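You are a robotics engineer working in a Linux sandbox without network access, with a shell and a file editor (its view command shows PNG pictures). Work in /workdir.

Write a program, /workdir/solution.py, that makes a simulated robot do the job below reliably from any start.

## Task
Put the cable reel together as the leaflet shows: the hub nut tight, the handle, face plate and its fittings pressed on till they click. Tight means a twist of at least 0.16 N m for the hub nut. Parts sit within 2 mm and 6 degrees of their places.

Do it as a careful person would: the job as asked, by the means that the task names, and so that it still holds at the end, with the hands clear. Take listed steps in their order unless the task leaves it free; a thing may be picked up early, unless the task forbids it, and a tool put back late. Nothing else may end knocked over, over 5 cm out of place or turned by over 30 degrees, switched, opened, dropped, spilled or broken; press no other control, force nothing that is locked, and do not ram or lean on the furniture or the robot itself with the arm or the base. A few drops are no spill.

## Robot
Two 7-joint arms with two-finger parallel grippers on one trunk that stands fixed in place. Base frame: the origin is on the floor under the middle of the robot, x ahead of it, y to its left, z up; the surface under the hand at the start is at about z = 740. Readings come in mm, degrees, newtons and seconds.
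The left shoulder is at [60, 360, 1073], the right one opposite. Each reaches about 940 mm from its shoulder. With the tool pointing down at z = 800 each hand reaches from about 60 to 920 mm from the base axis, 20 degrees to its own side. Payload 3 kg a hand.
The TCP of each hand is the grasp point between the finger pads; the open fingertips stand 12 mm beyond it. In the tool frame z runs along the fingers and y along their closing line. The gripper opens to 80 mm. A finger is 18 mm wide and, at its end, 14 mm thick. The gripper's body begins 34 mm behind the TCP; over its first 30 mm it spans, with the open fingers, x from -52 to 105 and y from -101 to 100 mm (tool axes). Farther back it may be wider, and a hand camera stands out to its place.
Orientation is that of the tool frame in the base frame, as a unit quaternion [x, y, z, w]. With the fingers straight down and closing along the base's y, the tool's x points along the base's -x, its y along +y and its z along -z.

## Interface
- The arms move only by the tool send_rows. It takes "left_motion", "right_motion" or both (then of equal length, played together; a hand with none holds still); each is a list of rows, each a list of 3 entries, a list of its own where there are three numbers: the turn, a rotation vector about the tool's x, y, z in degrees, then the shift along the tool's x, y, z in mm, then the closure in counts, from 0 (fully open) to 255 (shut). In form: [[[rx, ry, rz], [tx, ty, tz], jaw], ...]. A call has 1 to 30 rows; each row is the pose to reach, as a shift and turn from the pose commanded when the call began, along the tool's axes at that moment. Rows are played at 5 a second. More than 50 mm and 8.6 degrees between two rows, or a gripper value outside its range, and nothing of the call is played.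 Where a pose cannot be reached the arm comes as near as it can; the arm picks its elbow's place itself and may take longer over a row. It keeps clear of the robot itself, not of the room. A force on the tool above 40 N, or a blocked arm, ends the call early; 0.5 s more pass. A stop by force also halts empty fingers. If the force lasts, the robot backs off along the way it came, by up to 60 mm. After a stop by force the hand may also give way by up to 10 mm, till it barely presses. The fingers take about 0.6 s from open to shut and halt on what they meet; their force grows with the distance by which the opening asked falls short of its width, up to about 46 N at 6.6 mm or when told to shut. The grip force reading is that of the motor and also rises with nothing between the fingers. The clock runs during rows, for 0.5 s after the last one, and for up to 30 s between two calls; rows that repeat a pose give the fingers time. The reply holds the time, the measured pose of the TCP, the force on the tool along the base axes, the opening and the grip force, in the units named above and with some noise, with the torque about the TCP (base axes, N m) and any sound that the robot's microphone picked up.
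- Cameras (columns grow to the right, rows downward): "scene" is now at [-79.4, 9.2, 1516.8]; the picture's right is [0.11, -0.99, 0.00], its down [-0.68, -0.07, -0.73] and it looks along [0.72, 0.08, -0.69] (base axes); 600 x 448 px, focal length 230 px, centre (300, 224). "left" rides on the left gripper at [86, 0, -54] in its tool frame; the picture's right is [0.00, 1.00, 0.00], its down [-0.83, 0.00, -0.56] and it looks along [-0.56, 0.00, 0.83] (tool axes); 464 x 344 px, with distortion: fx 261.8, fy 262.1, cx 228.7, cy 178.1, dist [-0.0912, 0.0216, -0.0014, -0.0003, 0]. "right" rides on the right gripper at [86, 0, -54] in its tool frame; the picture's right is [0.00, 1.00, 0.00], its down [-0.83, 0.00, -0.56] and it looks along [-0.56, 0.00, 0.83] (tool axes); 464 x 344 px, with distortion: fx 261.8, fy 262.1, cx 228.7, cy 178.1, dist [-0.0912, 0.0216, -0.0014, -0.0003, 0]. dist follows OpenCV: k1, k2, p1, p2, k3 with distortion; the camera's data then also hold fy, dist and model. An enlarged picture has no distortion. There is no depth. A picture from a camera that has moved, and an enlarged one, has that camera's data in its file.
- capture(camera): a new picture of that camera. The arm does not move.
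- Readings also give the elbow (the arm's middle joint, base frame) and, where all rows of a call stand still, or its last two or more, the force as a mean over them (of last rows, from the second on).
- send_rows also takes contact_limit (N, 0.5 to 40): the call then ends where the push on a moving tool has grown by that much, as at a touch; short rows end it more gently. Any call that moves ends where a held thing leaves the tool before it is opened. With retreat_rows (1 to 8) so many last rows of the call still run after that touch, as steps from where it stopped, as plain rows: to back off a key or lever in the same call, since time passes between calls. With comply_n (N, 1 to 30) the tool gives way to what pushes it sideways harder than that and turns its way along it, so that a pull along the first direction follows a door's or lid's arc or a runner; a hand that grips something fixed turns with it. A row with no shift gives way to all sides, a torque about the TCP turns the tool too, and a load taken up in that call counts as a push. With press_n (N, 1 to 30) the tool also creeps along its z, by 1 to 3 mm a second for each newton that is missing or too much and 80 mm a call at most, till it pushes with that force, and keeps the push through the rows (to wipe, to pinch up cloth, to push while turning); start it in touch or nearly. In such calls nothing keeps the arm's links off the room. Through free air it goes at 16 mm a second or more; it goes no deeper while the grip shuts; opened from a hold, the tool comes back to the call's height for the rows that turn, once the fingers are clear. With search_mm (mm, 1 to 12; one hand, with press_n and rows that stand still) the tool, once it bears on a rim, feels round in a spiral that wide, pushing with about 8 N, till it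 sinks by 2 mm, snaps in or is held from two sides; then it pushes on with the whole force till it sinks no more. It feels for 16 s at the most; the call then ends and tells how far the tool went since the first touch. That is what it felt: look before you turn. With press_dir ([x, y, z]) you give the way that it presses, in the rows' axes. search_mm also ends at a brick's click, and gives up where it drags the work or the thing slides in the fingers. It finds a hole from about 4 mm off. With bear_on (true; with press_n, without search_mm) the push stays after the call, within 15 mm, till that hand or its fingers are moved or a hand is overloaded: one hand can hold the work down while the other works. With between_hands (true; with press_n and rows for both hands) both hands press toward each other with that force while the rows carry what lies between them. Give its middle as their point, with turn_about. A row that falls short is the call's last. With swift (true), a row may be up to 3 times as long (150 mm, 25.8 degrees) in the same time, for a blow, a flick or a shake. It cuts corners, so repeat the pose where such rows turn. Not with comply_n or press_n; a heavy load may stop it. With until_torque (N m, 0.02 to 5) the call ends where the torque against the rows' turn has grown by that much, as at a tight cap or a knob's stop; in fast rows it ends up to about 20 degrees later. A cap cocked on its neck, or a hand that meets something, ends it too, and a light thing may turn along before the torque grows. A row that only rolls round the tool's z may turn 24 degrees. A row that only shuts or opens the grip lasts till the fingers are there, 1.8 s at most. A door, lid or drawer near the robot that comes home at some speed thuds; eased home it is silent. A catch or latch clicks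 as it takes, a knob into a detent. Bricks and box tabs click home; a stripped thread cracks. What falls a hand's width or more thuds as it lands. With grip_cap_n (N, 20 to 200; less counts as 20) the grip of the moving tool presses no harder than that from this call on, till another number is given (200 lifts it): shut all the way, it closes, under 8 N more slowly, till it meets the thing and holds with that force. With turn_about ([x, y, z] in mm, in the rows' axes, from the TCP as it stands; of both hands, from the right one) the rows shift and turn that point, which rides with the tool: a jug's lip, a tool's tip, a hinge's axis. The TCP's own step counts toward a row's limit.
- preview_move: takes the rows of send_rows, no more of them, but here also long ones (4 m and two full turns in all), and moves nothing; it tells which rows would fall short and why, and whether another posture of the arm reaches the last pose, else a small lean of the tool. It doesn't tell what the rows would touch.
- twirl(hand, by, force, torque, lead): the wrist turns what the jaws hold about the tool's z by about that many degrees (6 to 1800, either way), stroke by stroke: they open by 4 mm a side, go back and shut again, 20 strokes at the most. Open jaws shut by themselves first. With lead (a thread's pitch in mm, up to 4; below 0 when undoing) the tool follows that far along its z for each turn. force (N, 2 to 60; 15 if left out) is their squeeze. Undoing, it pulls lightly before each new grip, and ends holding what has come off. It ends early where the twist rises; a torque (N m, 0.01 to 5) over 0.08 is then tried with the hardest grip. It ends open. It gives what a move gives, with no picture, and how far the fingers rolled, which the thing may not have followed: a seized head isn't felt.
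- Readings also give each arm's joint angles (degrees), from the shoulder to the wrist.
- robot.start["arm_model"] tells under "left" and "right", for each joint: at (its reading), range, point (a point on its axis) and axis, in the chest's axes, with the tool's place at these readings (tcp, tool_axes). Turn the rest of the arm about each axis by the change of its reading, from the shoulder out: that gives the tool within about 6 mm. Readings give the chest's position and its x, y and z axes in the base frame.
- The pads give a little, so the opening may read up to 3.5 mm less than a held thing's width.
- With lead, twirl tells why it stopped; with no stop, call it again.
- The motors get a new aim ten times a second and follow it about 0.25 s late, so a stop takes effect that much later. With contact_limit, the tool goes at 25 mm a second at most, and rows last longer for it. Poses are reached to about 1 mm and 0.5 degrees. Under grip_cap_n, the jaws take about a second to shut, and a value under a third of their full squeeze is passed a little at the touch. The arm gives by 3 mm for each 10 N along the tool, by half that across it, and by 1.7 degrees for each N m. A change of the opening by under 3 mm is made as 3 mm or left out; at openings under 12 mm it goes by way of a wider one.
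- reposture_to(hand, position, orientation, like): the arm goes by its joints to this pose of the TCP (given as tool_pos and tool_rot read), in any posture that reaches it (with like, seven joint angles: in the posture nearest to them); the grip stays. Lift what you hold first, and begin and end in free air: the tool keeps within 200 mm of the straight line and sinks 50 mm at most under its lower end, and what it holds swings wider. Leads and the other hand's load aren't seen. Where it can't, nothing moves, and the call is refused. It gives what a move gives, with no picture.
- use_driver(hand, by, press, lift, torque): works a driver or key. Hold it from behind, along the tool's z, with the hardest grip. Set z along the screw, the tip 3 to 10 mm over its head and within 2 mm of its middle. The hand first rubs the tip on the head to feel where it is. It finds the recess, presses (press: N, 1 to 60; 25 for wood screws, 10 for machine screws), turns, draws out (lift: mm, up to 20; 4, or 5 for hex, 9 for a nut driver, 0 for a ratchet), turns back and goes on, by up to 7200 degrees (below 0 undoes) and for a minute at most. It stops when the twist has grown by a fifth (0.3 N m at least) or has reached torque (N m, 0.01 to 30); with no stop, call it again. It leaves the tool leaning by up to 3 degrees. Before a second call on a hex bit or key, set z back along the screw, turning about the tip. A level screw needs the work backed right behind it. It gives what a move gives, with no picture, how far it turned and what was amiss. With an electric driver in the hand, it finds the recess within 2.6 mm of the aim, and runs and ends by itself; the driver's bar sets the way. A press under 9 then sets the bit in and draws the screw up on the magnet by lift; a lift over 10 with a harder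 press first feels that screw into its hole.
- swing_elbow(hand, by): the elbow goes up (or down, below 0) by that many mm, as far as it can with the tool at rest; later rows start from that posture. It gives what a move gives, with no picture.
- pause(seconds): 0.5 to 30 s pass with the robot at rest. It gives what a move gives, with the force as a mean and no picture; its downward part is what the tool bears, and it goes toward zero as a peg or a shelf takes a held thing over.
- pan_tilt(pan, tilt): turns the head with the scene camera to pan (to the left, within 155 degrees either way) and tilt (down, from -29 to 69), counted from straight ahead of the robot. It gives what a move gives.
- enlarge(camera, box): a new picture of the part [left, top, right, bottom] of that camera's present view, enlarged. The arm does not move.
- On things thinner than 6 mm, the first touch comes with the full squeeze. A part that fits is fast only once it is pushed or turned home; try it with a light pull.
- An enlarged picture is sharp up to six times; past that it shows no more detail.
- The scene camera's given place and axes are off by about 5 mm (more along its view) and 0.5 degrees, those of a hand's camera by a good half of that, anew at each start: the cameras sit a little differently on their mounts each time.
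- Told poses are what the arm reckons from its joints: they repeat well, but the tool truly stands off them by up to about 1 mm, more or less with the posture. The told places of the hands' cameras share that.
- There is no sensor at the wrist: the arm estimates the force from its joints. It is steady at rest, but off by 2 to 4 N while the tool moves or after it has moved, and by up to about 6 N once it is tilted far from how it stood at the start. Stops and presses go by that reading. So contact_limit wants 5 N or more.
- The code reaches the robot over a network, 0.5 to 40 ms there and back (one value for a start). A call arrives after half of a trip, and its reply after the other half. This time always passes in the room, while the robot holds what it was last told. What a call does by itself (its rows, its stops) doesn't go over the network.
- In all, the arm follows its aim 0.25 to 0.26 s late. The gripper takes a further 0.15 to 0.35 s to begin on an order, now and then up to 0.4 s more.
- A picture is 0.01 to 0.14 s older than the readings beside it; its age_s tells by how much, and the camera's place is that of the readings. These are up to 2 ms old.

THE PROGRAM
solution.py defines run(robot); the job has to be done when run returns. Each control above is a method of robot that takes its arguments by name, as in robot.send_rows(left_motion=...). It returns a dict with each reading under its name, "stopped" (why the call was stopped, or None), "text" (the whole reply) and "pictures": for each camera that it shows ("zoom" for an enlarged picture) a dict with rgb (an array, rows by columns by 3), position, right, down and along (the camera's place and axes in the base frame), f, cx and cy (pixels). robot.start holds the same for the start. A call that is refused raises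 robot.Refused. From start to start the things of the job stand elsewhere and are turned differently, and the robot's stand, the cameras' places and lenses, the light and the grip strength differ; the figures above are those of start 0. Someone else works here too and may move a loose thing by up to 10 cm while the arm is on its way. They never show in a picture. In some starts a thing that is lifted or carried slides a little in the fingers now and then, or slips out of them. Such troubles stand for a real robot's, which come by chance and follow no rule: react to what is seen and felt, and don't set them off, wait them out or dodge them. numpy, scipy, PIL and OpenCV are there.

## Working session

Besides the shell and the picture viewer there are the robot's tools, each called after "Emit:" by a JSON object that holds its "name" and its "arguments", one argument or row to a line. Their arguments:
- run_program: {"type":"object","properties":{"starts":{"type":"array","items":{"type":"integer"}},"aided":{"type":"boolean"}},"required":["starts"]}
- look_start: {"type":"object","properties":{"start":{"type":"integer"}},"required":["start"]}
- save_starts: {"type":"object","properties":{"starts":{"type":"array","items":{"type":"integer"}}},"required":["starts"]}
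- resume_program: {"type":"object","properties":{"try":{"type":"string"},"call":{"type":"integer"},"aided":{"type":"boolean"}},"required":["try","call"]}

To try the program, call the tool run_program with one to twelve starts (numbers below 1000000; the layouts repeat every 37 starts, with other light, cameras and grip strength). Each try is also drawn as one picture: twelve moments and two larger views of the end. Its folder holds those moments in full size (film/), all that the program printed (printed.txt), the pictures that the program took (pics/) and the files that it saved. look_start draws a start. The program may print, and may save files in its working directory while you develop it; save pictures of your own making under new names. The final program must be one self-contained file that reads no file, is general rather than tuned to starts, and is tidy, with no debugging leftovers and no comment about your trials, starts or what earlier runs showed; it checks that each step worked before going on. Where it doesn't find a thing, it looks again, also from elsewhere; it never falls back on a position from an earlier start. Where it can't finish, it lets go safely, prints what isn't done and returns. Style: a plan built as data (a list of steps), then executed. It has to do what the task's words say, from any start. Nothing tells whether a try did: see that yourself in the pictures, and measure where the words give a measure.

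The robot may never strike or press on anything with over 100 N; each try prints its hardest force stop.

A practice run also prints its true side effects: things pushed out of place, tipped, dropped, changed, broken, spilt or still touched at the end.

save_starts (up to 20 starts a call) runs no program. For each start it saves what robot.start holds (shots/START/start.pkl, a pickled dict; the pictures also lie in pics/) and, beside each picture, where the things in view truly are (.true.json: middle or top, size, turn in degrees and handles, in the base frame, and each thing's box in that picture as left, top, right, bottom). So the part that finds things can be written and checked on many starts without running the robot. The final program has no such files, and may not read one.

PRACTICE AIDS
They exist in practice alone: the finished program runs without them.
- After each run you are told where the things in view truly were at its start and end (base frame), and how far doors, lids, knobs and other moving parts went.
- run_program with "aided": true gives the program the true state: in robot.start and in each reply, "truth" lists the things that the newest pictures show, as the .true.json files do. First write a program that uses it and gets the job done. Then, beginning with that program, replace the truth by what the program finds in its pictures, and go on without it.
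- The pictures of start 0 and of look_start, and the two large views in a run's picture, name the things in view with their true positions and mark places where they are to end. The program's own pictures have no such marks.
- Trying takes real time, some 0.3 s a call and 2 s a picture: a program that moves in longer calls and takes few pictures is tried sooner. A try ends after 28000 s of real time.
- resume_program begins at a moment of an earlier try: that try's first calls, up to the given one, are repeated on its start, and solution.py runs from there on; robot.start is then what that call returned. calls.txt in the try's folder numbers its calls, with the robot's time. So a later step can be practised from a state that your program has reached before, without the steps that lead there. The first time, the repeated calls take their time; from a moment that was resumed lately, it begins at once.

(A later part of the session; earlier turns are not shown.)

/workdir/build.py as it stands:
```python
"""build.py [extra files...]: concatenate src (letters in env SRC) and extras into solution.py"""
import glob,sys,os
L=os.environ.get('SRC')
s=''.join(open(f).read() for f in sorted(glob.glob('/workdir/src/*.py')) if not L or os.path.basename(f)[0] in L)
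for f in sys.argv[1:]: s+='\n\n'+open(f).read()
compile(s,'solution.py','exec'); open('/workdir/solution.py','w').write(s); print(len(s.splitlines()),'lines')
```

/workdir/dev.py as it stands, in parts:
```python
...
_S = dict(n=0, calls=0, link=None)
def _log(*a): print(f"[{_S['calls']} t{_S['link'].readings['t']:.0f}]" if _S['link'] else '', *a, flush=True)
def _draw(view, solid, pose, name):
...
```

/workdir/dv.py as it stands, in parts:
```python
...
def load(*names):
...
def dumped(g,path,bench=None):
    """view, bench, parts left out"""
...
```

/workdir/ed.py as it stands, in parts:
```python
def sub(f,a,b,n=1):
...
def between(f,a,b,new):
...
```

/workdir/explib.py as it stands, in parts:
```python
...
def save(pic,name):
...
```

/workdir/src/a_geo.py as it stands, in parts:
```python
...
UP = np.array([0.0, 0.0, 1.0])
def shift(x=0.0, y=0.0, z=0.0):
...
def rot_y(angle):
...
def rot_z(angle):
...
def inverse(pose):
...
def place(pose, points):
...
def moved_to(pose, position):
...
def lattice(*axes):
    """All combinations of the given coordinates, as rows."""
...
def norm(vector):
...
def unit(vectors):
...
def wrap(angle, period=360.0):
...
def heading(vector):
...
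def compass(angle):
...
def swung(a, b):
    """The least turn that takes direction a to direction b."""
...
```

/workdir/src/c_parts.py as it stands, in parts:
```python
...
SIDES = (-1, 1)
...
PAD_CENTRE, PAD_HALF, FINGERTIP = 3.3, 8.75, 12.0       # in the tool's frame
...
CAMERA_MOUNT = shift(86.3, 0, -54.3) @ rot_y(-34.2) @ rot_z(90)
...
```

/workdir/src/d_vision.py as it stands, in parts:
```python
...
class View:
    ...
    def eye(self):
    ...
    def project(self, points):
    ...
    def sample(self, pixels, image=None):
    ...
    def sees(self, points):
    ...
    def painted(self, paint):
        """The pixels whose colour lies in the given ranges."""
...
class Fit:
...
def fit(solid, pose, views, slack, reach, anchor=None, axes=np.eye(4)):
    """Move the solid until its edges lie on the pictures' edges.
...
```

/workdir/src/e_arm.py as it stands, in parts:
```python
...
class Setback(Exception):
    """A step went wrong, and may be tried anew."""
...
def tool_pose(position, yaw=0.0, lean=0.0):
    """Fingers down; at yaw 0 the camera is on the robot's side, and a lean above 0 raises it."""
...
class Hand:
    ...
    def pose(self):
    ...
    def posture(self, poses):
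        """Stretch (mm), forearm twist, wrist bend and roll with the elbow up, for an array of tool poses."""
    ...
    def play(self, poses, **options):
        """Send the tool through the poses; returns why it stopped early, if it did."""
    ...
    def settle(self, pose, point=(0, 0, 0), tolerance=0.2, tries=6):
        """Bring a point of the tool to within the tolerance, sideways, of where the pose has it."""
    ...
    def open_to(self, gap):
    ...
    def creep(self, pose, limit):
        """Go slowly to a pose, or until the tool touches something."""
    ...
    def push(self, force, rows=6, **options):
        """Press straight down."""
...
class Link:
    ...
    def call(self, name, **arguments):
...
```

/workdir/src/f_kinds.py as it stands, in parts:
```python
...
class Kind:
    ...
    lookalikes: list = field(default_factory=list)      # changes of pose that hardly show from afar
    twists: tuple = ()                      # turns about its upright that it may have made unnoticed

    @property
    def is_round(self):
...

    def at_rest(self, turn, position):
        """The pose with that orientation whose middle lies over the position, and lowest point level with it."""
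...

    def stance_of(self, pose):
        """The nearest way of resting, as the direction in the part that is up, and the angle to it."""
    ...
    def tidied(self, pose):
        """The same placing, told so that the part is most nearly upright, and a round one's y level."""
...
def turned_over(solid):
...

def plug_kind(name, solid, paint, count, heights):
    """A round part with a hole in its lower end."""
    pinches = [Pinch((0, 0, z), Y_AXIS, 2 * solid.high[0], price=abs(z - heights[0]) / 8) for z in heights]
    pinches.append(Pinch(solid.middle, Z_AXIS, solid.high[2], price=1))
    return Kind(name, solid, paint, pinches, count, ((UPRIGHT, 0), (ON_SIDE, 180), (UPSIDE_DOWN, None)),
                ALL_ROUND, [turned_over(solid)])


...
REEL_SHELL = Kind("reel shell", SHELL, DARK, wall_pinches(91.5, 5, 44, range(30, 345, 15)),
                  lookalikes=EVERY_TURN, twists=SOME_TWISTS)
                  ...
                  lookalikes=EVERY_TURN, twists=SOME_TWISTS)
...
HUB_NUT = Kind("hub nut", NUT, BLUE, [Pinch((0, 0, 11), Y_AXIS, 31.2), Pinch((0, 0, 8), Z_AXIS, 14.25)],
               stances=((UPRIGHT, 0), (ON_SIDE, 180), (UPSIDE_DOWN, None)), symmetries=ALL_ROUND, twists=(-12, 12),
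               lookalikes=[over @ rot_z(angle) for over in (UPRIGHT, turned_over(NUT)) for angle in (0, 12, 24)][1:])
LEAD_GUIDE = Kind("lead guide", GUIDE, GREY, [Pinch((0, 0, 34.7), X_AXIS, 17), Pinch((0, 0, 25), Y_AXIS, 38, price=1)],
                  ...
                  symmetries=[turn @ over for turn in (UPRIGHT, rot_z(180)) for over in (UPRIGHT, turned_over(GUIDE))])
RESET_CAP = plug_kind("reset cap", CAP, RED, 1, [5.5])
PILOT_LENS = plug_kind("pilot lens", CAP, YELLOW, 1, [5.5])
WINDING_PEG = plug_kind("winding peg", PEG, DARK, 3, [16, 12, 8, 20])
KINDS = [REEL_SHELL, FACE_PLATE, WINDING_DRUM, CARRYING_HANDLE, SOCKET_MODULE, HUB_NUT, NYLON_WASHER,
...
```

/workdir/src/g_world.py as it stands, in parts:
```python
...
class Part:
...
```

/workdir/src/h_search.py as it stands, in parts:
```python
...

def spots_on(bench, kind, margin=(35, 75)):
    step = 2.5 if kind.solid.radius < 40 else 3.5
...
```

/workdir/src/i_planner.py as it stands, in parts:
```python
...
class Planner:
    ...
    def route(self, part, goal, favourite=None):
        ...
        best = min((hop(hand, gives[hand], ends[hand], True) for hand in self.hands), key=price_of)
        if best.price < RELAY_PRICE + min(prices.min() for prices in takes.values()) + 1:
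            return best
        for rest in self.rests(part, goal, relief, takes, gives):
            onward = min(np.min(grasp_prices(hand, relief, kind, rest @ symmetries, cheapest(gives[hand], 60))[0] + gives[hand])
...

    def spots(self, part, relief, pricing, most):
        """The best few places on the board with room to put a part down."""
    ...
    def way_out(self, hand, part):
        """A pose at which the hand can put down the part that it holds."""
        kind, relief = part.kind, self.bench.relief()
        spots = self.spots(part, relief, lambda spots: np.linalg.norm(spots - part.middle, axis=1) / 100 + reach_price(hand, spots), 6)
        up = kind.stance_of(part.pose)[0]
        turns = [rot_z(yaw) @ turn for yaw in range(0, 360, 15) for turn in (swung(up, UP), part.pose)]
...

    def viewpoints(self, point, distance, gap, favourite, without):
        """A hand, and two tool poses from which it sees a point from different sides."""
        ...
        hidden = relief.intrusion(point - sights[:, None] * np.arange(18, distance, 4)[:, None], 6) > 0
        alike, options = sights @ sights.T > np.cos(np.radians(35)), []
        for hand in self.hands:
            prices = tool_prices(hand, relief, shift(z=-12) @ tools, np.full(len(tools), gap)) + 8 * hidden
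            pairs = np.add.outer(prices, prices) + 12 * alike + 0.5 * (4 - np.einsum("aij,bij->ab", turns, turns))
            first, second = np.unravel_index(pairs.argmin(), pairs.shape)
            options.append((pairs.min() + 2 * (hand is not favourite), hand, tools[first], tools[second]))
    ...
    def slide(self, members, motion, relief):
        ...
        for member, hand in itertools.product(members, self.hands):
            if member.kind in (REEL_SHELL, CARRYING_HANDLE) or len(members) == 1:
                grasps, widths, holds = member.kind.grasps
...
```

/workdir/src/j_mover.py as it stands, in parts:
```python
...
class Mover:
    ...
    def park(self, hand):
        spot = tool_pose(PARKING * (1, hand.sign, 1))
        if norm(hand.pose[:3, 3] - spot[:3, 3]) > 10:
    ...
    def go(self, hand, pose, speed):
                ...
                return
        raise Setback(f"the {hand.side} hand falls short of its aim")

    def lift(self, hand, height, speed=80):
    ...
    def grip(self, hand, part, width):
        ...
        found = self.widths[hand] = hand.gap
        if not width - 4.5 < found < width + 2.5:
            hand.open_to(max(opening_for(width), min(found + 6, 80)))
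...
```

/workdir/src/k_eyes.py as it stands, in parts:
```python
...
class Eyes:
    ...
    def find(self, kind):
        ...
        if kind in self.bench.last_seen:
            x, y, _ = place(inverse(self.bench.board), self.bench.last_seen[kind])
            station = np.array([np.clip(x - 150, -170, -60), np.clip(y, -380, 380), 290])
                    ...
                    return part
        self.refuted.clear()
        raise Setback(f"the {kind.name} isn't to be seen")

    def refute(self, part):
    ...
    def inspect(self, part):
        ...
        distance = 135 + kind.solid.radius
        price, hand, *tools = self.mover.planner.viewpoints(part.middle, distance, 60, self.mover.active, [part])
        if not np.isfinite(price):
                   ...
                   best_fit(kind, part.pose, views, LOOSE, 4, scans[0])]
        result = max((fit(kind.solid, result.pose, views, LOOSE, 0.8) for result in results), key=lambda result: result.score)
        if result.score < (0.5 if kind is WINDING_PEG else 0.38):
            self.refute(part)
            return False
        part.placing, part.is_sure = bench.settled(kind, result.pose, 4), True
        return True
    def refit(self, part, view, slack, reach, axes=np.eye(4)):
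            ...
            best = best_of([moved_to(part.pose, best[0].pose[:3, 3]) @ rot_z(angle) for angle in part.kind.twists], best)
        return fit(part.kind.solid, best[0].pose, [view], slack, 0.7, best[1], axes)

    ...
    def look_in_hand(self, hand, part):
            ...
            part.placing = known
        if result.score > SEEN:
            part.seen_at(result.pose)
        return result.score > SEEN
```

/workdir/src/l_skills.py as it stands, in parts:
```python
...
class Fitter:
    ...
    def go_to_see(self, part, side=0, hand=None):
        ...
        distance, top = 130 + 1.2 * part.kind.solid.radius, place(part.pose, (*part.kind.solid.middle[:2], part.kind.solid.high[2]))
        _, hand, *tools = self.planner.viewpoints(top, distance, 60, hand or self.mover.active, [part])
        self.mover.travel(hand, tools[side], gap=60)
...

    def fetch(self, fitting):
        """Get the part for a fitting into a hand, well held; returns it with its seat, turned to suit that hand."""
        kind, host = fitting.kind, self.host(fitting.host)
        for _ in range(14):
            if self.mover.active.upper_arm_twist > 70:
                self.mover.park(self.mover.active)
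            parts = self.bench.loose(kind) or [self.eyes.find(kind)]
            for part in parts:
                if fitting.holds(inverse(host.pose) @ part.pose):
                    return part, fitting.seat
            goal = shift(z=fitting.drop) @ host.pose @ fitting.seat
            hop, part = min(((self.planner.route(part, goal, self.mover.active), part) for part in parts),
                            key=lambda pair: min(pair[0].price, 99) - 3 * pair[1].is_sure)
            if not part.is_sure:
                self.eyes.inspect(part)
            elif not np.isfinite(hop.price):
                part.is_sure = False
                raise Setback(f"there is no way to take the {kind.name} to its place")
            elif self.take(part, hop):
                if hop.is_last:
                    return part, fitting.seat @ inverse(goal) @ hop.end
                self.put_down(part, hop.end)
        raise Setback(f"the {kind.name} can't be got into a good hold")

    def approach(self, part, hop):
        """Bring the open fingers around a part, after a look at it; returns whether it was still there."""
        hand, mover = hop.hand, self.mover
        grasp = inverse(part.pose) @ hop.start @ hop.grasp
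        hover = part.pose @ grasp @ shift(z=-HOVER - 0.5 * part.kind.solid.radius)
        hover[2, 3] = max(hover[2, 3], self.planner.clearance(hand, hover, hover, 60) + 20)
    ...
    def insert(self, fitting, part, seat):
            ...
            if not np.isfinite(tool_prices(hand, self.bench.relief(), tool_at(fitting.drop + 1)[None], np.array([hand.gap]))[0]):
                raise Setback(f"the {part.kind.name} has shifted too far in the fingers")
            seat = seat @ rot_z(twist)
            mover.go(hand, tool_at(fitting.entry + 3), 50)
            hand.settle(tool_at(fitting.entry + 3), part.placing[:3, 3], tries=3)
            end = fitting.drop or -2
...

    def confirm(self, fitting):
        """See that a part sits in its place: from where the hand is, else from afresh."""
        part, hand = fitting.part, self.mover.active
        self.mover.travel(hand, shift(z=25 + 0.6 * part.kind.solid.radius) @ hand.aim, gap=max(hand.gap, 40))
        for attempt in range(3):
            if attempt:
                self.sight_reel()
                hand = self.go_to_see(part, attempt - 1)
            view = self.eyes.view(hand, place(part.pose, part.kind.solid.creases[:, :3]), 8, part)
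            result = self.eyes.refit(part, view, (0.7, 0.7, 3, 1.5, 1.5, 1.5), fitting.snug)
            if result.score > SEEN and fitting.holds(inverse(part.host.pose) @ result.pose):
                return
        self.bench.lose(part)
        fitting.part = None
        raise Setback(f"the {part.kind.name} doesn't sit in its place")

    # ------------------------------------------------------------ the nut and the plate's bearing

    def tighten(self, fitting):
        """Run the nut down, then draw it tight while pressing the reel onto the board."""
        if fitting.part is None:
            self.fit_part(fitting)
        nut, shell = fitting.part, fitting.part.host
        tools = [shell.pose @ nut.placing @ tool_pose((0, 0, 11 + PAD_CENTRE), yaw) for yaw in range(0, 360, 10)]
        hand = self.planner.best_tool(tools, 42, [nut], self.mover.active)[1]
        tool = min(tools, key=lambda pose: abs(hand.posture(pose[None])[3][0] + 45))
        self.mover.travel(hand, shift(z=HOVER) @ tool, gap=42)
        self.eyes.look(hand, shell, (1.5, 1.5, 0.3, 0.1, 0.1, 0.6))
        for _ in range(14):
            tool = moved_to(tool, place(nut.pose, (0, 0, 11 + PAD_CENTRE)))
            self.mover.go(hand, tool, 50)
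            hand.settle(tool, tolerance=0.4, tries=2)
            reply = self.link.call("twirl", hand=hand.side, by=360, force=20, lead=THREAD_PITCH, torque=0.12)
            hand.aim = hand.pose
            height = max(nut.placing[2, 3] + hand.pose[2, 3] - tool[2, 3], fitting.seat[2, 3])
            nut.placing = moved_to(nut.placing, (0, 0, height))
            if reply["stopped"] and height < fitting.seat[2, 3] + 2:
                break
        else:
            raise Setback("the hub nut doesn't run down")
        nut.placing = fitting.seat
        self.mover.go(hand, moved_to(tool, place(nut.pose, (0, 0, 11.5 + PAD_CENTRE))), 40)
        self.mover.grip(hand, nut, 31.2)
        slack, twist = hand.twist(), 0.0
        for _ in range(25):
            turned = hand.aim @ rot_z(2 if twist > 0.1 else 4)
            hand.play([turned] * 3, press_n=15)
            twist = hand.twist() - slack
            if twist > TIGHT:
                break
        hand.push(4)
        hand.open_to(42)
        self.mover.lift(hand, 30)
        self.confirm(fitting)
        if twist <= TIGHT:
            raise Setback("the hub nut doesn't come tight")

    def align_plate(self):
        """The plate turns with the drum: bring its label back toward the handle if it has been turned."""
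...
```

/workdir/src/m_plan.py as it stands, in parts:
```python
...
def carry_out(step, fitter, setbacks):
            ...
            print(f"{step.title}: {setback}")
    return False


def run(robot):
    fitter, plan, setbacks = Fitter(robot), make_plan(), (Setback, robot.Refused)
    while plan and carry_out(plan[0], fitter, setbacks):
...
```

View /workdir/w/m.png

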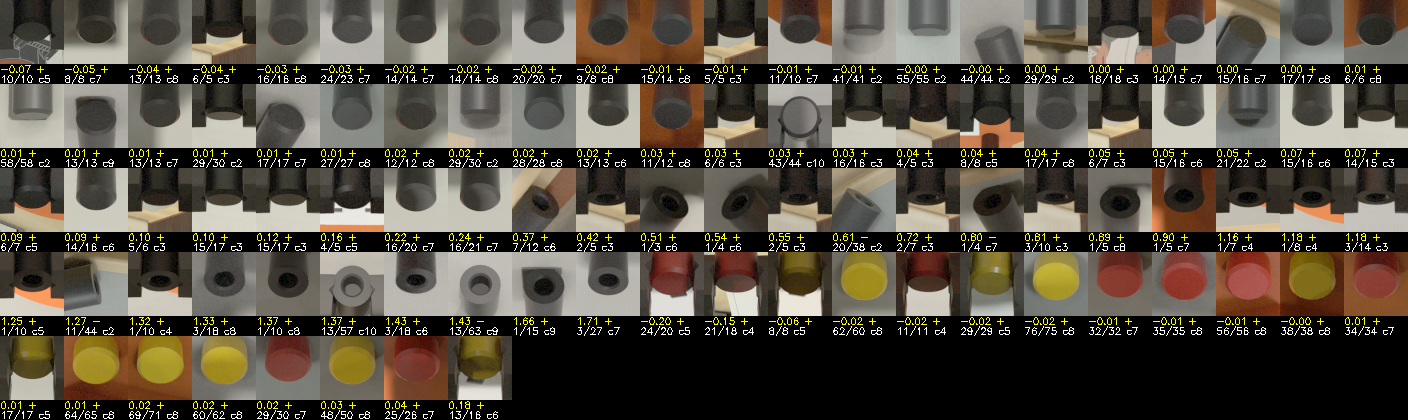

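```bash
cd /workdir && grep -n -B7 -A12 -m1 "made out" runs/023_start1/printed.txt | cut -c1-200; grep -n -B36 -A3 -m1 "doesn't go into" runs/023_start7/printed.txt | cut -c1-180 | grep -v "press_n\|TOUCH"
```

```text
58-[171 t273]   release nylon washer [ 0.  -0.2 16. ] [0.5 0.5 1.6]
59-[176 t279]   see nylon washer  0.75/215 [-0.1 -0.2  0.6] [-0.4  0.1  0. ] v025
60-[176 t279] STEP fit the winding drum cpu 64
61-[176 t279]  take winding drum left price 0.0 last True width 4 lean 0 0 [694.9 397.3 767.9] [643.5  86.8 766.5]
62-[180 t284]   see winding drum  0.54/885 [ 1.1 -0.1 -0. ] [0.  0.2 2.9] v026
63-[184 t290]   grip 0.0 [0.2 2.  1.7]
64-[189 t297]   see winding drum held 0.09/501 [ 0.1 -0.8 -0.6] [-0.3 -0.9  0. ] v027
65:fit the winding drum: the winding drum can't be made out in the fingers
66-[194 t305]   see winding drum held 0.03/492 [ 0.1 -0.4  0.2] [-0.9  0.6  0. ] v028
67-[195 t309]   release winding drum [719.9 330.  767.8] [-0.9  0.4  0.5]
68-[201 t320]   see reel shell  0.65/1005 [ 0.1  0.2 -0.4] [ 0.  0. -0.] v029
69-[207 t328]   search winding drum 0.00 [ 0.   0.  18.3] tilt 0 head 0 yaw 0 ['v030', 'v031']
70-[207 t328]   inspected winding drum False [720.  330.  767.8] [720.  330.  767.8] tilt 0
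71-[215 t332]   search winding drum 0.65 [636.8 389.  767.8] tilt 0 head -2 yaw -0 []
72-[215 t332]  take winding drum left price 0.0 last True width 4 lean 0 0 [636.8 389.  767.8] [643.6  87.  766.1]
73-[218 t337]   see winding drum  0.51/884 [ 1.1  0.1 -0. ] [0.1 0.1 1.2] v033
74-[222 t343]   grip 4.3 [-0.1 -1.2  3.4]
75-[227 t349]   see winding drum held 0.56/512 [-0.3  0.5 -0.4] [ 0.2  0.1 -0. ] v034
76-[229 t351]   see reel shell  0.38/419 [-0.4 -0.3  0.1] [-0.   0.1 -0.2] v035
77-[234 t360]   release winding drum [-0.6 -0.2 17. ] [1.9 0.1 2.9]
201-[591 t1048]  take winding peg right price 10.5 last False width 14.0 lean 30 50 [ 672.1 -129.5  756.5] [ 603.3 -120.3  751.4]
202-[594 t1055]   see winding peg  0.64/184 [-1.4 -0.6 -0.6] [-0.  0. -0.] v079
203-[597 t1060]   grip 12.9 [-1.  -0.5  0.4]
204-[602 t1068]   see winding peg held 0.44/109 [ 0.1 -0.   0.3] [-0.1  0.1 -0. ] v080
205-[603 t1071]   release winding peg [ 601.9 -119.4  763.5] [ 0.5 -0.7  2.6]
206-[605 t1074]  take winding peg right price 0.7 last True width 14.0 lean 10 10 [ 602.2 -119.4  761.5] [617.4 170.9 814.7]
207-[609 t1083]   see winding peg  0.67/185 [ 1.9 -1.4  0.3] [-0.  -0.1 -0. ] v081
208-[615 t1090]   grip 12.8 [ 0.  -0.4  0.2]
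209-[620 t1098]   see winding peg held 0.51/101 [ 1.3  1.3 -0.8] [-1.3 -0.4 -0. ] v082
210-[622 t1100]   see face plate  0.62/337 [ 0.1 -0.7 -0. ] [-0.1  0.   0.2] v083
216-[638 t1134]   see winding peg held 0.49/100 [ 0.1  0.1 -0. ] [ 0.1  0.2 -0. ] v084
217-[640 t1135]   see face plate  0.62/327 [ 0.8  0.4 -0.2] [-0.1  0.  -1.1] v085
223-[656 t1170]   see winding peg held 0.53/99 [-0.   0.   0.1] [-0.6  0.2 -0. ] v086
224-[658 t1171]   see face plate  0.62/337 [-0.3 -0.1  0. ] [-0.  -0.1 -2.2] v087
230-[674 t1206]   see winding peg held 0.55/98 [-0.  -0.   0.1] [-0.  -0.3 -0. ] v088
231-[676 t1208]   see face plate  0.62/323 [ 0.3 -0.   0. ] [-0.  -0.1 -3.2] v089
237:fit the winding peg: the winding peg doesn't go into its place
238-[690 t1244]   see winding peg held 0.57/98 [ 0.   0.1 -0. ] [-0.4  0.2  0. ] v090
239-[691 t1246]   release winding peg [ 721.1 -149.6  762.4] [-0.5  0.2  0. ]
240-[697 t1258]   see face plate  0.73/655 [ 0.1  0.8 -0.3] [ 0.1  0.1 -4.3] v091
```

```bash
cd /workdir && cat ed.py && cat > e1.py <<'E'
from ed import *
# grip tolerance, go
sub('src/j_mover.py','if not width - 4.5 < found < width + 2.5:','if not max(width - 4.5, 0.5 * width) < found < width + 2.5:')
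sub('src/j_mover.py','''                return
        raise Setback(f"the {hand.side} hand falls''','''                return
            if norm(hand.force) > 12:
                break
        raise Setback(f"the {hand.side} hand falls''')
# kinds
sub('src/f_kinds.py','''    twists: tuple = ()                      # turns about its upright that it may have made unnoticed
''','''    twists: tuple = ()                      # turns about its upright that it may have made unnoticed
    is_plug: bool = False                   # with a blind hole in its lower end
''')
sub('src/f_kinds.py','''    """A round part with a hole in its lower end."""
''','')
sub('src/f_kinds.py','ALL_ROUND, [turned_over(solid)])','ALL_ROUND, [turned_over(solid)], is_plug=True)')
# search
sub('src/h_search.py','''def spots_on(''','''def search_freely(kind, scans, middle):
    """The best fit of a small round part near a place, whichever way it points, in scans from two sides."""
    solid, paints = kind.solid, [scan.view.painted(kind.paint) for scan in scans]
    middles, scores, poses = middle + lattice(*(np.arange(-half, half + 1, 2) for half in (12, 12, 8))), [], []
    for number, height in enumerate(np.linspace(-1, 1, 260)):
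        turn = rot_z(137.5 * number) @ rot_y(np.degrees(np.arccos(height)))
        agreement = np.sqrt(np.prod([scan.scores(solid, turn, middles, 56, paint) for scan, paint in zip(scans, paints)], 0))
        scores.append(agreement.max())
        poses.append(shift(*middles[agreement.argmax()]) @ turn @ shift(*-solid.middle))
    fits = [best_fit(kind, poses[k], [scan.source for scan in scans], LOOSE, 3)
            for k in peaks(np.array(scores), np.array(poses)[:, :3, 2], 0.4, 4)]
    return max(fits, key=lambda result: result.score, default=Fit(np.eye(4)))


def righted(kind, pose, views):
    """The pose of a plug, turned over if its hole (a dark spot in a lighter ring) shows to be at the other end."""
    votes = 0.0
    for view, side in itertools.product(views if kind.is_plug else (), SIDES):
        end = pose @ shift(z=max(side, 0) * kind.solid.high[2])
        facing = side * end[:3, 2] @ unit(view.eye - end[:3, 3])
        spot, rim = (place(end, [radius * compass(angle) for radius in radii for angle in range(0, 360, 20)])
                     for radii in ((0.8, 1.6, 2.4), (4.5, 5.2)))
        if facing > 0.25 and view.sees(spot).mean() > 0.7:
            inner, outer = (view.sample(view.project(points)[0][None])[0].mean(1) + 1.5 for points in (spot, rim))
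            votes += side * facing * np.clip(np.log(np.percentile(outer, 35) / np.median(inner)) - 0.25, -0.25, 0.4)
    return pose @ turned_over(kind.solid) if votes > 0.03 else pose


def spots_on(''')
# eyes
sub('src/k_eyes.py','''            x, y, _ = place(inverse(self.bench.board), self.bench.last_seen[kind])''','''            x, y, _ = place(inverse(self.bench.board), self.bench.last_seen.pop(kind))''')
sub('src/k_eyes.py','viewpoints(part.middle, distance, 60, self.mover.active, [part])','viewpoints(part, part.middle, distance, self.mover.active)')
sub('src/k_eyes.py','''        result = max((fit(kind.solid, result.pose, views, LOOSE, 0.8)''','''        if kind.is_round and kind is not WINDING_DRUM:
            results.append(search_freely(kind, scans, part.middle))
        result = max((fit(kind.solid, result.pose, views, LOOSE, 0.8)''')
sub('src/k_eyes.py','bench.settled(kind, result.pose, 4), True','bench.settled(kind, righted(kind, result.pose, views), 4), True')
sub('src/k_eyes.py','''        return fit(part.kind.solid, best[0].pose, [view], slack, 0.7, best[1], axes)''','''        result = fit(part.kind.solid, best[0].pose, [view], slack, 0.7, best[1], axes)
        return Fit(righted(part.kind, result.pose, [view]), result.score, result.points)''')
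sub('src/k_eyes.py','''        if result.score > SEEN:
            part.seen_at(result.pose)
        return result.score > SEEN
''','''        if result.score > SEEN:
            part.seen_at(righted(part.kind, result.pose, [view]))
        return result.score > SEEN
''')
# planner
between('src/i_planner.py','    def viewpoints(','        alike, options','''    def viewpoints(self, part, point, distance, favourite):
        """A hand, and two tool poses from which it sees a point of a part from different sides, and an end of it."""
        turns = np.array([tool_pose((0, 0, 0), yaw, lean) for yaw in range(0, 360, 20) for lean in (-15, 0, 15, 30)])
        tools = turns @ shift(*-place(CAMERA_MOUNT, (0, 0, distance)))
        tools[:, :3, 3] += point
        relief, sights = self.bench.relief(part), turns[:, :3, :3] @ CAMERA_MOUNT[:3, 2]
        hidden = relief.intrusion(point - sights[:, None] * np.arange(18, distance, 4)[:, None], 6) > 0
        sidelong = abs(sights @ part.pose[:3, 2]) < 0.45
''')
sub('src/i_planner.py','np.full(len(tools), gap)) + 8 * hidden','np.full(len(tools), 60)) + 8 * hidden')
sub('src/i_planner.py','''            pairs = np.add.outer(prices, prices) + 12 * alike + 0.5 * (4 - np.einsum("aij,bij->ab", turns, turns))
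''','''            pairs = (np.add.outer(prices, prices) + 12 * alike + 6 * np.outer(sidelong, sidelong)
                     + 0.5 * (4 - np.einsum("aij,bij->ab", turns, turns)))
''')
sub('src/i_planner.py','''        if best.price < RELAY_PRICE + min(prices.min() for prices in takes.values()) + 1:
            return best
''','''        easiest_take, easiest_give = (min(prices.min() for prices in table.values()) for table in (takes, gives))
        if best.price < RELAY_PRICE + easiest_take + 1 or not np.isfinite(easiest_take + easiest_give):
            return best
''')
sub('src/i_planner.py','''    def spots(self, part''','''    def clearing(self, part):
        """A loose neighbour that hems a part in, with a hop that takes it away; None if there is none."""
        bench, poses = self.bench, part.kind.tidied(part.pose) @ np.array(part.kind.symmetries)

        def distance(other):
            return norm(other.middle - part.middle) - other.kind.solid.radius

        def price_without(*others):
            relief = bench.relief(part, *others)
            return min(grasp_prices(hand, relief, part.kind, poses)[0].min() for hand in self.hands)

        near = [other for other in bench.others(part) if other.root.kind is not REEL_SHELL and distance(other) < 110]
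        if price_without(*near) < price_without() - 10:
            for other in sorted(near, key=lambda other: min(price_without(other), 50) + distance(other) / 50):
                turn = swung(other.pose[:3, :3] @ other.kind.stance_of(other.pose)[0], UP) @ other.pose
                for spot in self.spots_near(other, self.hands):
                    hop = self.route(other, shift(z=0.5) @ other.kind.at_rest(turn, spot))
                    if np.isfinite(hop.price):
                        hop.is_last = False
                        return other, hop
        return None

    def spots_near(self, part, hands):
        def pricing(spots):
            return np.linalg.norm(spots - part.middle, axis=1) / 100 + np.min([reach_price(hand, spots) for hand in hands], 0)

        return self.spots(part, self.bench.relief(), pricing, 6)

    def spots(self, part''')
sub('src/i_planner.py','''        kind, relief = part.kind, self.bench.relief()
        spots = self.spots(part, relief, lambda spots: np.linalg.norm(spots - part.middle, axis=1) / 100 + reach_price(hand, spots), 6)
''','''        kind, relief, spots = part.kind, self.bench.relief(), self.spots_near(part, [hand])
''')
# skills
sub('src/l_skills.py','viewpoints(top, distance, 60, hand or self.mover.active, [part])','viewpoints(part, top, distance, hand or self.mover.active)')
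between('src/l_skills.py','    def fetch(','    def approach(','''    def fetch(self, fitting):
        """Get the part for a fitting into a hand, well held; returns it with its seat, turned to suit that hand."""
        kind, host = fitting.kind, self.host(fitting.host)
        for _ in range(16):
            if self.mover.active.upper_arm_twist > 70:
                self.mover.park(self.mover.active)
            if not self.bench.loose(kind) or (kind in self.bench.last_seen and kind in self.bench.missing()):
                self.eyes.find(kind)
            goal, parts = shift(z=fitting.drop) @ host.pose @ fitting.seat, self.bench.loose(kind)
            on_reel = [part for part in parts if norm((part.middle - host.middle)[:2]) < 100]
            hop, part = min(((self.planner.route(part, goal, self.mover.active), part) for part in on_reel or parts),
                            key=lambda pair: min(pair[0].price, 99) - 3 * pair[1].is_sure)
            if part.is_sure and fitting.holds(inverse(host.pose) @ part.pose):
                return part, fitting.seat
            if part.is_sure and not np.isfinite(hop.price):
                part, hop = self.planner.clearing(part) or (part, None)
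            if hop is None:
                self.make_room([fitting])
                part.is_sure = False
                raise Setback(f"there is no way to take the {kind.name} to its place")
            if not part.is_sure:
                self.eyes.inspect(part)
            elif self.take(part, hop):
                if hop.is_last:
                    return part, fitting.seat @ inverse(goal) @ hop.end
                self.put_down(part, hop.end)
        raise Setback(f"the {kind.name} can't be got into a good hold")

''')
sub('src/l_skills.py','''        """Bring the open fingers around a part, after a look at it; returns whether it was still there."""
        hand, mover = hop.hand, self.mover
''','''        """Bring the open fingers around a part, after a look at it; returns whether it still lay as it seemed to."""
        hand, mover, axis = hop.hand, self.mover, part.pose[:3, 2]
''')
sub('src/l_skills.py','''            return False
        if part.kind.is_round:''','''            return False
        if axis @ part.pose[:3, 2] < 0:
            return False
        if part.kind.is_round:''')
sub('src/l_skills.py','''                raise Setback(f"the {part.kind.name} has shifted too far in the fingers")
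            seat = seat @ rot_z(twist)
            mover.go(hand, tool_at(fitting.entry + 3), 50)
''','''                raise Setback(f"the {part.kind.name} sits badly in the fingers")
            seat = seat @ rot_z(twist)
            if hand.creep(tool_at(fitting.entry + 3), 8) and rise() > fitting.entry + 5:
                raise Setback(f"something is in the way of the {part.kind.name}")
''')
between('src/l_skills.py','    def confirm(','    # ------------------------------------------------------------ the nut and','''    def confirm(self, fitting):
        """See that a part sits in its place, from where the hand is, else from afresh; returns its height over the seat."""
        part, hand = fitting.part, self.mover.active
        self.mover.travel(hand, shift(z=25 + 0.6 * part.kind.solid.radius) @ hand.aim, gap=max(hand.gap, 40))
        for attempt in range(3):
            if attempt:
                self.sight_reel()
                hand = self.go_to_see(part, attempt - 1)
            view = self.eyes.view(hand, place(part.pose, part.kind.solid.creases[:, :3]), 8, part)
            result = self.eyes.refit(part, view, (0.7, 0.7, 3, 1.5, 1.5, 1.5), fitting.snug)
            if result.score > SEEN and fitting.holds(inverse(part.host.pose) @ result.pose):
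                return result.pose[2, 3] - (part.host.pose @ fitting.seat)[2, 3]
        part.hand_over()
        part.placing, part.is_sure, fitting.part = result.pose if result.score > SEEN else part.pose, False, None
        raise Setback(f"the {part.kind.name} doesn't sit in its place")

''')
s=open('src/l_skills.py').read(); i=s.index('    def tighten(')
open('src/l_skills.py','w').write(s[:i]+'''    def tighten(self, fitting):
        """Run the nut down, then draw it tight while pressing the reel onto the board."""
        if fitting.part is None:
            self.fit_part(fitting)
        nut, shell, hold = fitting.part, fitting.part.host, fitting.seat @ shift(z=11.5 + PAD_CENTRE)
        tools = [shell.pose @ hold @ tool_pose((0, 0, 0), yaw) for yaw in range(0, 360, 10)]
        hand = self.planner.best_tool(tools, 42, [nut], self.mover.active)[1]
        tool = min(tools, key=lambda pose: abs(hand.posture(pose[None])[3][0] + 45))
        self.mover.travel(hand, shift(z=HOVER) @ tool, gap=42)
        if not self.eyes.look(hand, shell, (1.5, 1.5, 0.3, 0.1, 0.1, 0.6)):
            raise Setback("the reel isn't where it was")
        tool = moved_to(tool, (shell.pose @ hold)[:3, 3])
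        for _ in range(10):
            self.mover.go(hand, shift(z=THREAD_PITCH) @ tool, 50)
            hand.settle(shift(z=THREAD_PITCH) @ tool, tolerance=0.4, tries=2)
            stopped = self.link.call("twirl", hand=hand.side, by=360, force=20, lead=THREAD_PITCH, torque=0.12)["stopped"]
            hand.aim = hand.pose
            if stopped:
                nut.placing = fitting.seat
                break
        self.mover.go(hand, tool, 40)
        twist = self.draw_tight(hand, nut) if stopped else 0.0
        self.mover.lift(hand, 30)
        if self.confirm(fitting) > 4 or twist < TIGHT:
            raise Setback("the hub nut doesn't come tight")

    def draw_tight(self, hand, nut):
        """Turn the nut by small steps while bearing on it; returns the twist reached."""
        self.mover.grip(hand, nut, 31.2)
        slack, twist = hand.twist(), 0.0
        for _ in range(25):
            hand.play([hand.aim @ rot_z(2 if twist > 0.1 else 4)] * 3, press_n=15)
            twist = hand.twist() - slack
            if twist >= TIGHT:
                break
        hand.push(4)
        hand.open_to(42)
        return twist

    def align_plate(self):
        """The plate turns with the drum: if it has been turned, nudge a peg till its label is toward the handle again."""
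        plate, handle = self.bench.the(FACE_PLATE), self.bench.the(CARRYING_HANDLE)
        pegs = [part for part in self.bench.parts if part.kind is WINDING_PEG]
        for _ in range(5):
            self.sight_reel()
            seen = plate.pose
            if not self.look_from_above(handle, slack=(6, 6, 0.5, 0.2, 0.2, 4), reach=8):
                raise Setback("the handle isn't to be seen")
            bearing = np.clip(wrap(heading(place(inverse(seen), handle.middle)) + 90), -25, 25)
            plate.seen_at(seen)
            if abs(bearing) < 2.5:
                return
            tools = [tool_pose(peg.middle + 8 * UP, heading(peg.middle - plate.middle) + yaw, lean)
                     for peg in pegs for yaw in (0, 180) for lean in (-15, 0, 15)]
            _, hand, tool = self.planner.best_tool(tools, 20, pegs, self.mover.active)
            self.mover.travel(hand, shift(z=22) @ tool, gap=20)
            if not hand.creep(tool, 7):
                hand.creep(seen @ rot_z(bearing + 2.3 * np.sign(bearing)) @ inverse(seen) @ tool, 15)
                plate.seen_at(seen @ rot_z(bearing))
            self.mover.lift(hand, 30)
        raise Setback("the face plate's label doesn't point to the handle")
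''')
sub('src/i_planner.py','''            if member.kind in (REEL_SHELL, CARRYING_HANDLE) or len(members) == 1:''','''            if member.kind in (REEL_SHELL, CARRYING_HANDLE):''')
sub('src/m_plan.py','(Setback, robot.Refused)','(Setback, robot.Refused, ValueError)')
sub('dev.py','''def _log(*a): print(f"[{_S['calls']} t{_S['link'].readings['t']:.0f}]" if _S['link'] else '', *a, flush=True)''','''_logfile = open('dev.log', 'w')
def _log(*a): _print(f"[{_S['calls']} t{_S['link'].readings['t']:.0f}]" if _S['link'] else '', *a, file=_logfile, flush=True)
_print = print
def print(*a, **k):
    _print(*a, **k)
    if 'file' not in k:
        import sys, traceback
        _print(*a, file=_logfile, flush=True)
        if sys.exc_info()[0] and not issubclass(sys.exc_info()[0], Setback): traceback.print_exc(file=_logfile)''')
E
python e1.py && python build.py dev.py && sed -i 's#printed.txt#dev.log#' sm.sh && cat > t1.py <<'E'
from dv import *
import time
g=load(); globals().update(g); np.set_printoptions(suppress=True,precision=2,linewidth=200)
for run,a,b in (('023_start6','0191','0194'),('023_start6','0282','0285'),('023_start6','0366','0369'),('023_start6','0380','0383'),('023_start2','0494','0497')):
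    fs=sorted(glob.glob(f'runs/{run}/d*_view.pkl')); k=fs.index(f'runs/{run}/d{b}_view.pkl')
    v1,bench,out,d=dumped(g,fs[k-1]); v2=dumped(g,fs[k])[0]
    part=out[0]; kind=part.kind; views=[v1,v2]
    scans=[Scan(v,135+kind.solid.radius) for v in views]; t=time.time()
    r=search_freely(kind,scans,part.middle); p=righted(kind,r.pose,views)
    print(kind.name,r.score,place(r.pose,kind.solid.middle),r.pose[:3,2],p[:3,2],time.time()-t)
E
python t1.py
```

```text
def sub(f,a,b,n=1):
    f=f if '/' in f or f=='dev.py' else 'src/'+f
    s=open(f).read(); assert s.count(a)>=1,(f,a); assert n==0 or s.count(a)==n,(f,a,s.count(a)); open(f,'w').write(s.replace(a,b))
def between(f,a,b,new):
    f=f if '/' in f or f=='dev.py' else 'src/'+f
    s=open(f).read(); i=s.index(a); j=s.index(b,i) if b else len(s); open(f,'w').write(s[:i]+new+s[j:])
2324 lines
hub nut 0.5155005465442235 [ 462.57 -156.81  752.95] [-0.64 -0.01  0.76] [-0.64 -0.01  0.76] 2.805006504058838
hub nut 0.4293438304354426 [ 462.38 -157.    752.71] [-0.64  0.01  0.77] [-0.64  0.01  0.77] 2.4884703159332275
hub nut 0.4196928584096969 [ 462.63 -157.45  753.31] [-0.64  0.01  0.77] [-0.64  0.01  0.77] 2.3222525119781494
hub nut 0.42357457705324864 [ 462.4  -156.99  752.76] [-0.64  0.    0.77] [-0.64  0.    0.77] 2.396623134613037
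winding peg 0.6037449401097736 [ 692.49 -142.74  755.39] [-0.9   0.43 -0.  ] [ 0.9  -0.43  0.  ] 0.9484200477600098
```

```bash
cd /workdir && cat > e1.py <<'E'
from ed import *
sub('src/f_kinds.py','''    is_plug: bool = False ''','''    proof: float = 0.38                     # least score at which a close look counts as having found it
    is_plug: bool = False ''')
sub('src/f_kinds.py','def plug_kind(name, solid, paint, count, heights):','def plug_kind(name, solid, paint, count, heights, proof):')
sub('src/f_kinds.py','[turned_over(solid)], is_plug=True)','[turned_over(solid)], proof=proof, is_plug=True)')
sub('src/f_kinds.py','RED, 1, [5.5])','RED, 1, [5.5], 0.38)')
sub('src/f_kinds.py','YELLOW, 1, [5.5])','YELLOW, 1, [5.5], 0.38)')
sub('src/f_kinds.py','[16, 12, 8, 20])','[16, 12, 8, 20], 0.5)')
sub('src/f_kinds.py','twists=(-12, 12),\n','twists=(-12, 12), proof=0.33,\n')
sub('src/k_eyes.py','(0.5 if kind is WINDING_PEG else 0.38)','kind.proof')
sub('src/k_eyes.py','''        self.refuted.clear()
''','''        self.refuted.clear()
        self.bench.last_seen.pop(kind, None)
''')
E
python e1.py && python build.py dev.py
```

```text
2326 lines
```

Emit:
{"name": "run_program", "arguments": {
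  "starts": [6,2]
}}

```text
start 6: the program ran to its end; ended at 1143 s after 654 calls; force stops 0; side effects: none; picture: runs/024_start6/film.png
truly, at the start (base frame, mm): reel shell middle [709.0, 124.0, 775.0], turned -150.0 degrees; lead guide middle [474.0, 234.0, 770.0], turned -165.0 degrees; nylon washer middle [479.0, 359.0, 753.0], turned 8.0 degrees; nylon washer middle [467.0, 112.0, 752.0], turned 144.0 degrees; winding drum middle [729.0, 400.0, 768.0], turned -27.0 degrees; carrying handle middle [549.0, 454.0, 758.0], turned 127.0 degrees; hub nut middle [463.0, -157.0, 753.0], turned -176.0 degrees; face plate middle [710.0, -180.0, 762.0], turned -90.0 degrees; socket module middle [485.0, -92.0, 761.0], turned -172.0 degrees; reset cap middle [621.0, -61.0, 754.0], turned 135.0 degrees; pilot lens middle [549.0, -204.0, 754.0], turned -136.0 degrees; winding peg middle [639.0, -320.0, 756.0], turned 107.0 degrees; winding peg middle [517.0, -275.0, 756.0], turned 126.0 degrees; lifeboat middle [625.0, -480.0, 746.0], turned -90.0 degrees; grey work board middle [650.0, 70.0, 744.0], turned -90.0 degrees; cabin block middle [725.0, -485.0, 747.0], turned -90.0 degrees
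truly, at the end (base frame, mm): reel shell middle [652.0, 164.0, 775.0], turned -153.0 degrees; lead guide middle [577.0, 114.0, 779.0], turned -153.0 degrees; winding drum middle [656.0, 156.0, 785.0], turned -59.0 degrees; carrying handle middle [601.0, 265.0, 775.0], turned -153.0 degrees; face plate middle [656.0, 156.0, 810.0], turned -153.0 degrees; socket module middle [656.0, 156.0, 818.0], turned -153.0 degrees; reset cap middle [711.0, 159.0, 820.0], turned 177.0 degrees; winding peg middle [583.0, 159.0, 827.0], turned 27.0 degrees; lifeboat middle [625.0, -480.0, 746.0], turned -90.0 degrees; lifeboat middle [625.0, -550.0, 746.0], turned -90.0 degrees; radar mast middle [625.0, -620.0, 758.0], turned -90.0 degrees; cabin block middle [725.0, -485.0, 747.0], turned -90.0 degrees
The cable reel is put together.

start 2: the program ran to its end; ended at 1174 s after 664 calls; force stops 0; side effects: none; picture: runs/024_start2/film.png
truly, at the start (base frame, mm): reel shell middle [800.0, 120.0, 775.0], turned -90.0 degrees; lead guide middle [609.0, 254.0, 770.0], turned 21.0 degrees; nylon washer middle [567.0, 417.0, 752.0], turned 177.0 degrees; nylon washer middle [615.0, 200.0, 753.0], turned -90.0 degrees; winding drum middle [884.0, 397.0, 768.0], turned 107.0 degrees; carrying handle middle [625.0, 498.0, 758.0], turned -5.0 degrees; hub nut middle [614.0, 22.0, 756.0], turned -111.0 degrees; face plate middle [836.0, -99.0, 762.0], turned 87.0 degrees; socket module middle [592.0, 128.0, 761.0], turned -62.0 degrees; reset cap middle [686.0, -72.0, 754.0], turned -141.0 degrees; pilot lens middle [661.0, -262.0, 754.0], turned 42.0 degrees; winding peg middle [616.0, -68.0, 756.0], turned -71.0 degrees; winding peg middle [692.0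, -146.0, 756.0], turned 1.0 degrees; winding peg middle [591.0, -230.0, 756.0], turned 6.0 degrees; grey work board middle [750.0, 120.0, 744.0], turned -90.0 degrees; lifeboat middle [725.0, -430.0, 746.0], turned -90.0 degrees
truly, at the end (base frame, mm): reel shell middle [628.0, 279.0, 775.0], turned 158.0 degrees; lead guide middle [542.0, 303.0, 779.0], turned -22.0 degrees; nylon washer middle [624.0, 270.0, 779.0], turned 67.0 degrees; nylon washer middle [625.0, 270.0, 762.0], turned 172.0 degrees; winding drum middle [624.0, 270.0, 785.0], turned -50.0 degrees; carrying handle middle [671.0, 384.0, 775.0], turned 158.0 degrees; hub nut middle [625.0, 270.0, 791.0], turned -163.0 degrees; face plate middle [624.0, 270.0, 810.0], turned 159.0 degrees; socket module middle [624.0, 270.0, 818.0], turned 159.0 degrees; reset cap middle [663.0, 231.0, 820.0], turned -132.0 degrees; winding peg middle [696.0, 281.0, 827.0], turned -6.0 degrees; winding peg middle [579.0, 327.0, 827.0], turned 116.0 degrees; lifeboat middle [725.0, -500.0, 746.0], turned -90.0 degrees; lifeboat middle [725.0, -430.0, 746.0], turned -90.0 degrees
bring the shell within reach: the fingers met something over the reel shell
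The cable reel is put together.
```

```bash
cd /workdir; grep -n -B6 -A8 -m1 "met something" runs/024_start2/dev.log | cut -c1-200; grep -A22 "STEP fit the hub nut" runs/024_start6/dev.log | cut -c1-170; python -c "
from PIL import Image
i=Image.open('runs/024_start6/film.png'); print(i.size); i.resize((i.width*2//3,i.height*2//3)).save('w/m.png')"
```

```text
17-[31 t32]   search winding peg 0.74 [615.5 -67.6 756.5] tilt 90 head -113 yaw -114 []
18-[31 t32] STEP bring the shell within reach cpu 37
19-[34 t66]   see reel shell  0.73/1338 [-0.3 -0.3  0.5] [ 0.1 -0.1 -0.1] v003
20-[34 t66]  better [810.2 120.5] ('reel shell', 'left', np.float64(0.0), array([770.2, 240.5]), -30)
21-[39 t78]   see reel shell  0.70/1056 [-0.   0.6 -0.2] [0.  0.  0.1] v004
22-[42 t84]     send_rows l {'contact_limit': 7} stopped in row 6 (left hand): TOUCH  [785.9 209.2 802.8] F [-0.1 -0.3  1.7] Mz -0.06 gap 14.0
23:bring the shell within reach: the fingers met something over the reel shell
24-[47 t94]   see reel shell  0.15/1340 [-0.3 -4.2  1.2] [ 0.  -0.2  5.7] v005
25-[55 t100]   search reel shell 0.69 [789.5 206.8 775.3] tilt 0 head 102 yaw -84 []
26-[58 t104]   see reel shell  0.69/1356 [0.  0.1 0.1] [ 0.1 -0.   0.1] v006
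27-[61 t107]   see reel shell  0.68/1356 [ 0.  0. -0.] [ 0. -0.  0.] v007
28-[61 t107]  better [798.9 208. ] ('reel shell', 'left', np.float64(0.0), array([758.9, 268. ]), -45)
29-[64 t111]   see reel shell  0.69/1004 [0.1 0.  0.2] [-0. -0. -0.] v008
30-[68 t119]   grip 5.1 [0.9 0.5 1.4]
31-[75 t129]   see reel shell  0.72/1375 [ 6.4 -2.4  0. ] [0.  0.  5.6] v009
[212 t311] STEP fit the hub nut cpu 53
[220 t322]   search hub nut 0.45 [ 462.7 -156.9  753. ] tilt 40 head -180 yaw -29 ['v034', 'v035']
[220 t322]   inspected hub nut True [ 460.3 -157.   756.6] [ 462.7 -156.9  753.1] tilt 40
[220 t322]  take socket module left price 1.5 last False width 58.9 lean 0 0 [484.9 -92.2 761.5] [551.2  20.1 750. ]
[223 t331]   see socket module  0.80/360 [ 0.5 -0.1  0.1] [-0.2 -0.   0.1] v036
[226 t336]   grip 58.2 [1.1 0.6 0.7]
[230 t341]   see socket module held 0.63/310 [ 0.  -0.1 -0.3] [-0.2 -0.   0.1] v037
[231 t343]   release socket module [551.4  20.2 761.8] [2.3 1.9 0. ]
[233 t346]  take hub nut left price 1.3 last True width 31.2 lean 30 10 [ 462.7 -156.9  753.1] [714.8 115.6 790.1]
[239 t355]   see hub nut  0.57/387 [-0.1 -0.   1. ] [-0.3 -0.5 -0.5] v038
[245 t363]   grip 29.8 [-0.6 -0.4 -1.9]
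[251 t373]   see hub nut held 0.48/315 [ 1.5 -1.4 -1.3] [-1.2 -0.8 11.7] v039
[253 t374]   see reel shell  0.59/611 [0.4 0.2 0.3] [-0.  0. -1.] v040
[258 t382]     send_rows l {'contact_limit': 6} stopped in row 4 (left hand): TOUCH  [713.  118.2 807.3] F [1.2 1.9 0.9] Mz 0.11 gap 29.8
[258 t382]   release hub nut [ 0.4 -0.2 41.5] [1.2 1.9 0.9]
[263 t387]   see hub nut  0.63/387 [-1.4  1.7  1.2] [1.4 0.4 0. ] v041
[263 t387] STEP tighten the hub nut cpu 60
[266 t390]   see reel shell  0.60/667 [-1.1  0.9 -0. ] [0.1 0.1 0.6] v042
[268 t417]     twirl l {'by': 360}   [714.4 116.3 799.3] F [ 1.8  1.5 -0.8] Mz -0.01 gap 47.7
[273 t458]     twirl l {'by': 360}   [713.2 116.1 798.7] F [1.5 0.5 0. ] Mz -0.03 gap 47.0
[277 t483]     twirl l {'by': 360}   [714.3 116.4 798.6] F [ 0.1  0.8 -0.8] Mz 0.08 gap 47.4
[282 t524]     twirl l {'by': 360}   [714.3 116.8 799. ] F [ 0.6  2.1 -1. ] Mz 0.04 gap 47.4
[284 t558]     twirl l {'by': 360}   [714.3 117.1 798.7] F [ 1.4  0.7 -0.1] Mz 0.03 gap 47.4
(1280, 1000)
```

View /workdir/w/m.png

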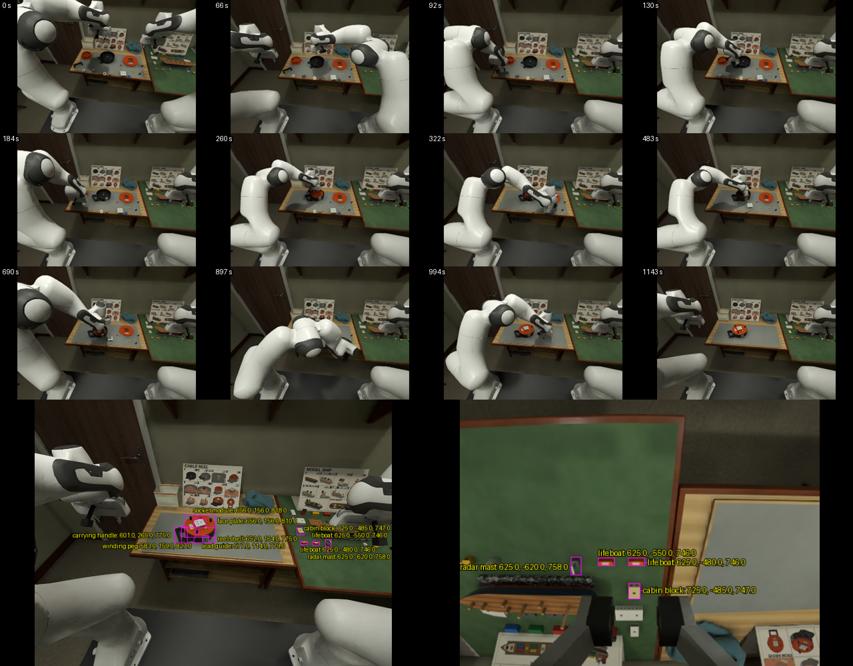

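```bash
cd /workdir && ls runs/024_start6 | grep -v "^v[0-9]\|^d0" ; ls runs/024_start6/film | head -40; ls runs/024_start6/pics | tail -4; du -sh runs; df -h . | tail -1
```

```text
calls.log
calls.txt
dev.log
film
film.png
pics
printed.txt
solution.py
00_0s.png
01_66s.png
02_92s.png
03_130s.png
04_184s.png
05_260s.png
06_322s.png
07_483s.png
08_690s.png
09_897s.png
10_994s.png
11_1143s.png
703_zoom.json
703_zoom.png
706_zoom.json
706_zoom.png
1.1G	runs
/dev/vda        252G  2.6G   79G   4% /
```

```bash
cd /workdir && cat > e1.py <<'E'
from ed import *
sub('src/j_mover.py','spot = tool_pose(PARKING * (1, hand.sign, 1))','spot = tool_pose(PARKING * (1, hand.sign, 1), -40 * hand.sign)')
E
python e1.py && python build.py dev.py
```

```text
2326 lines
```

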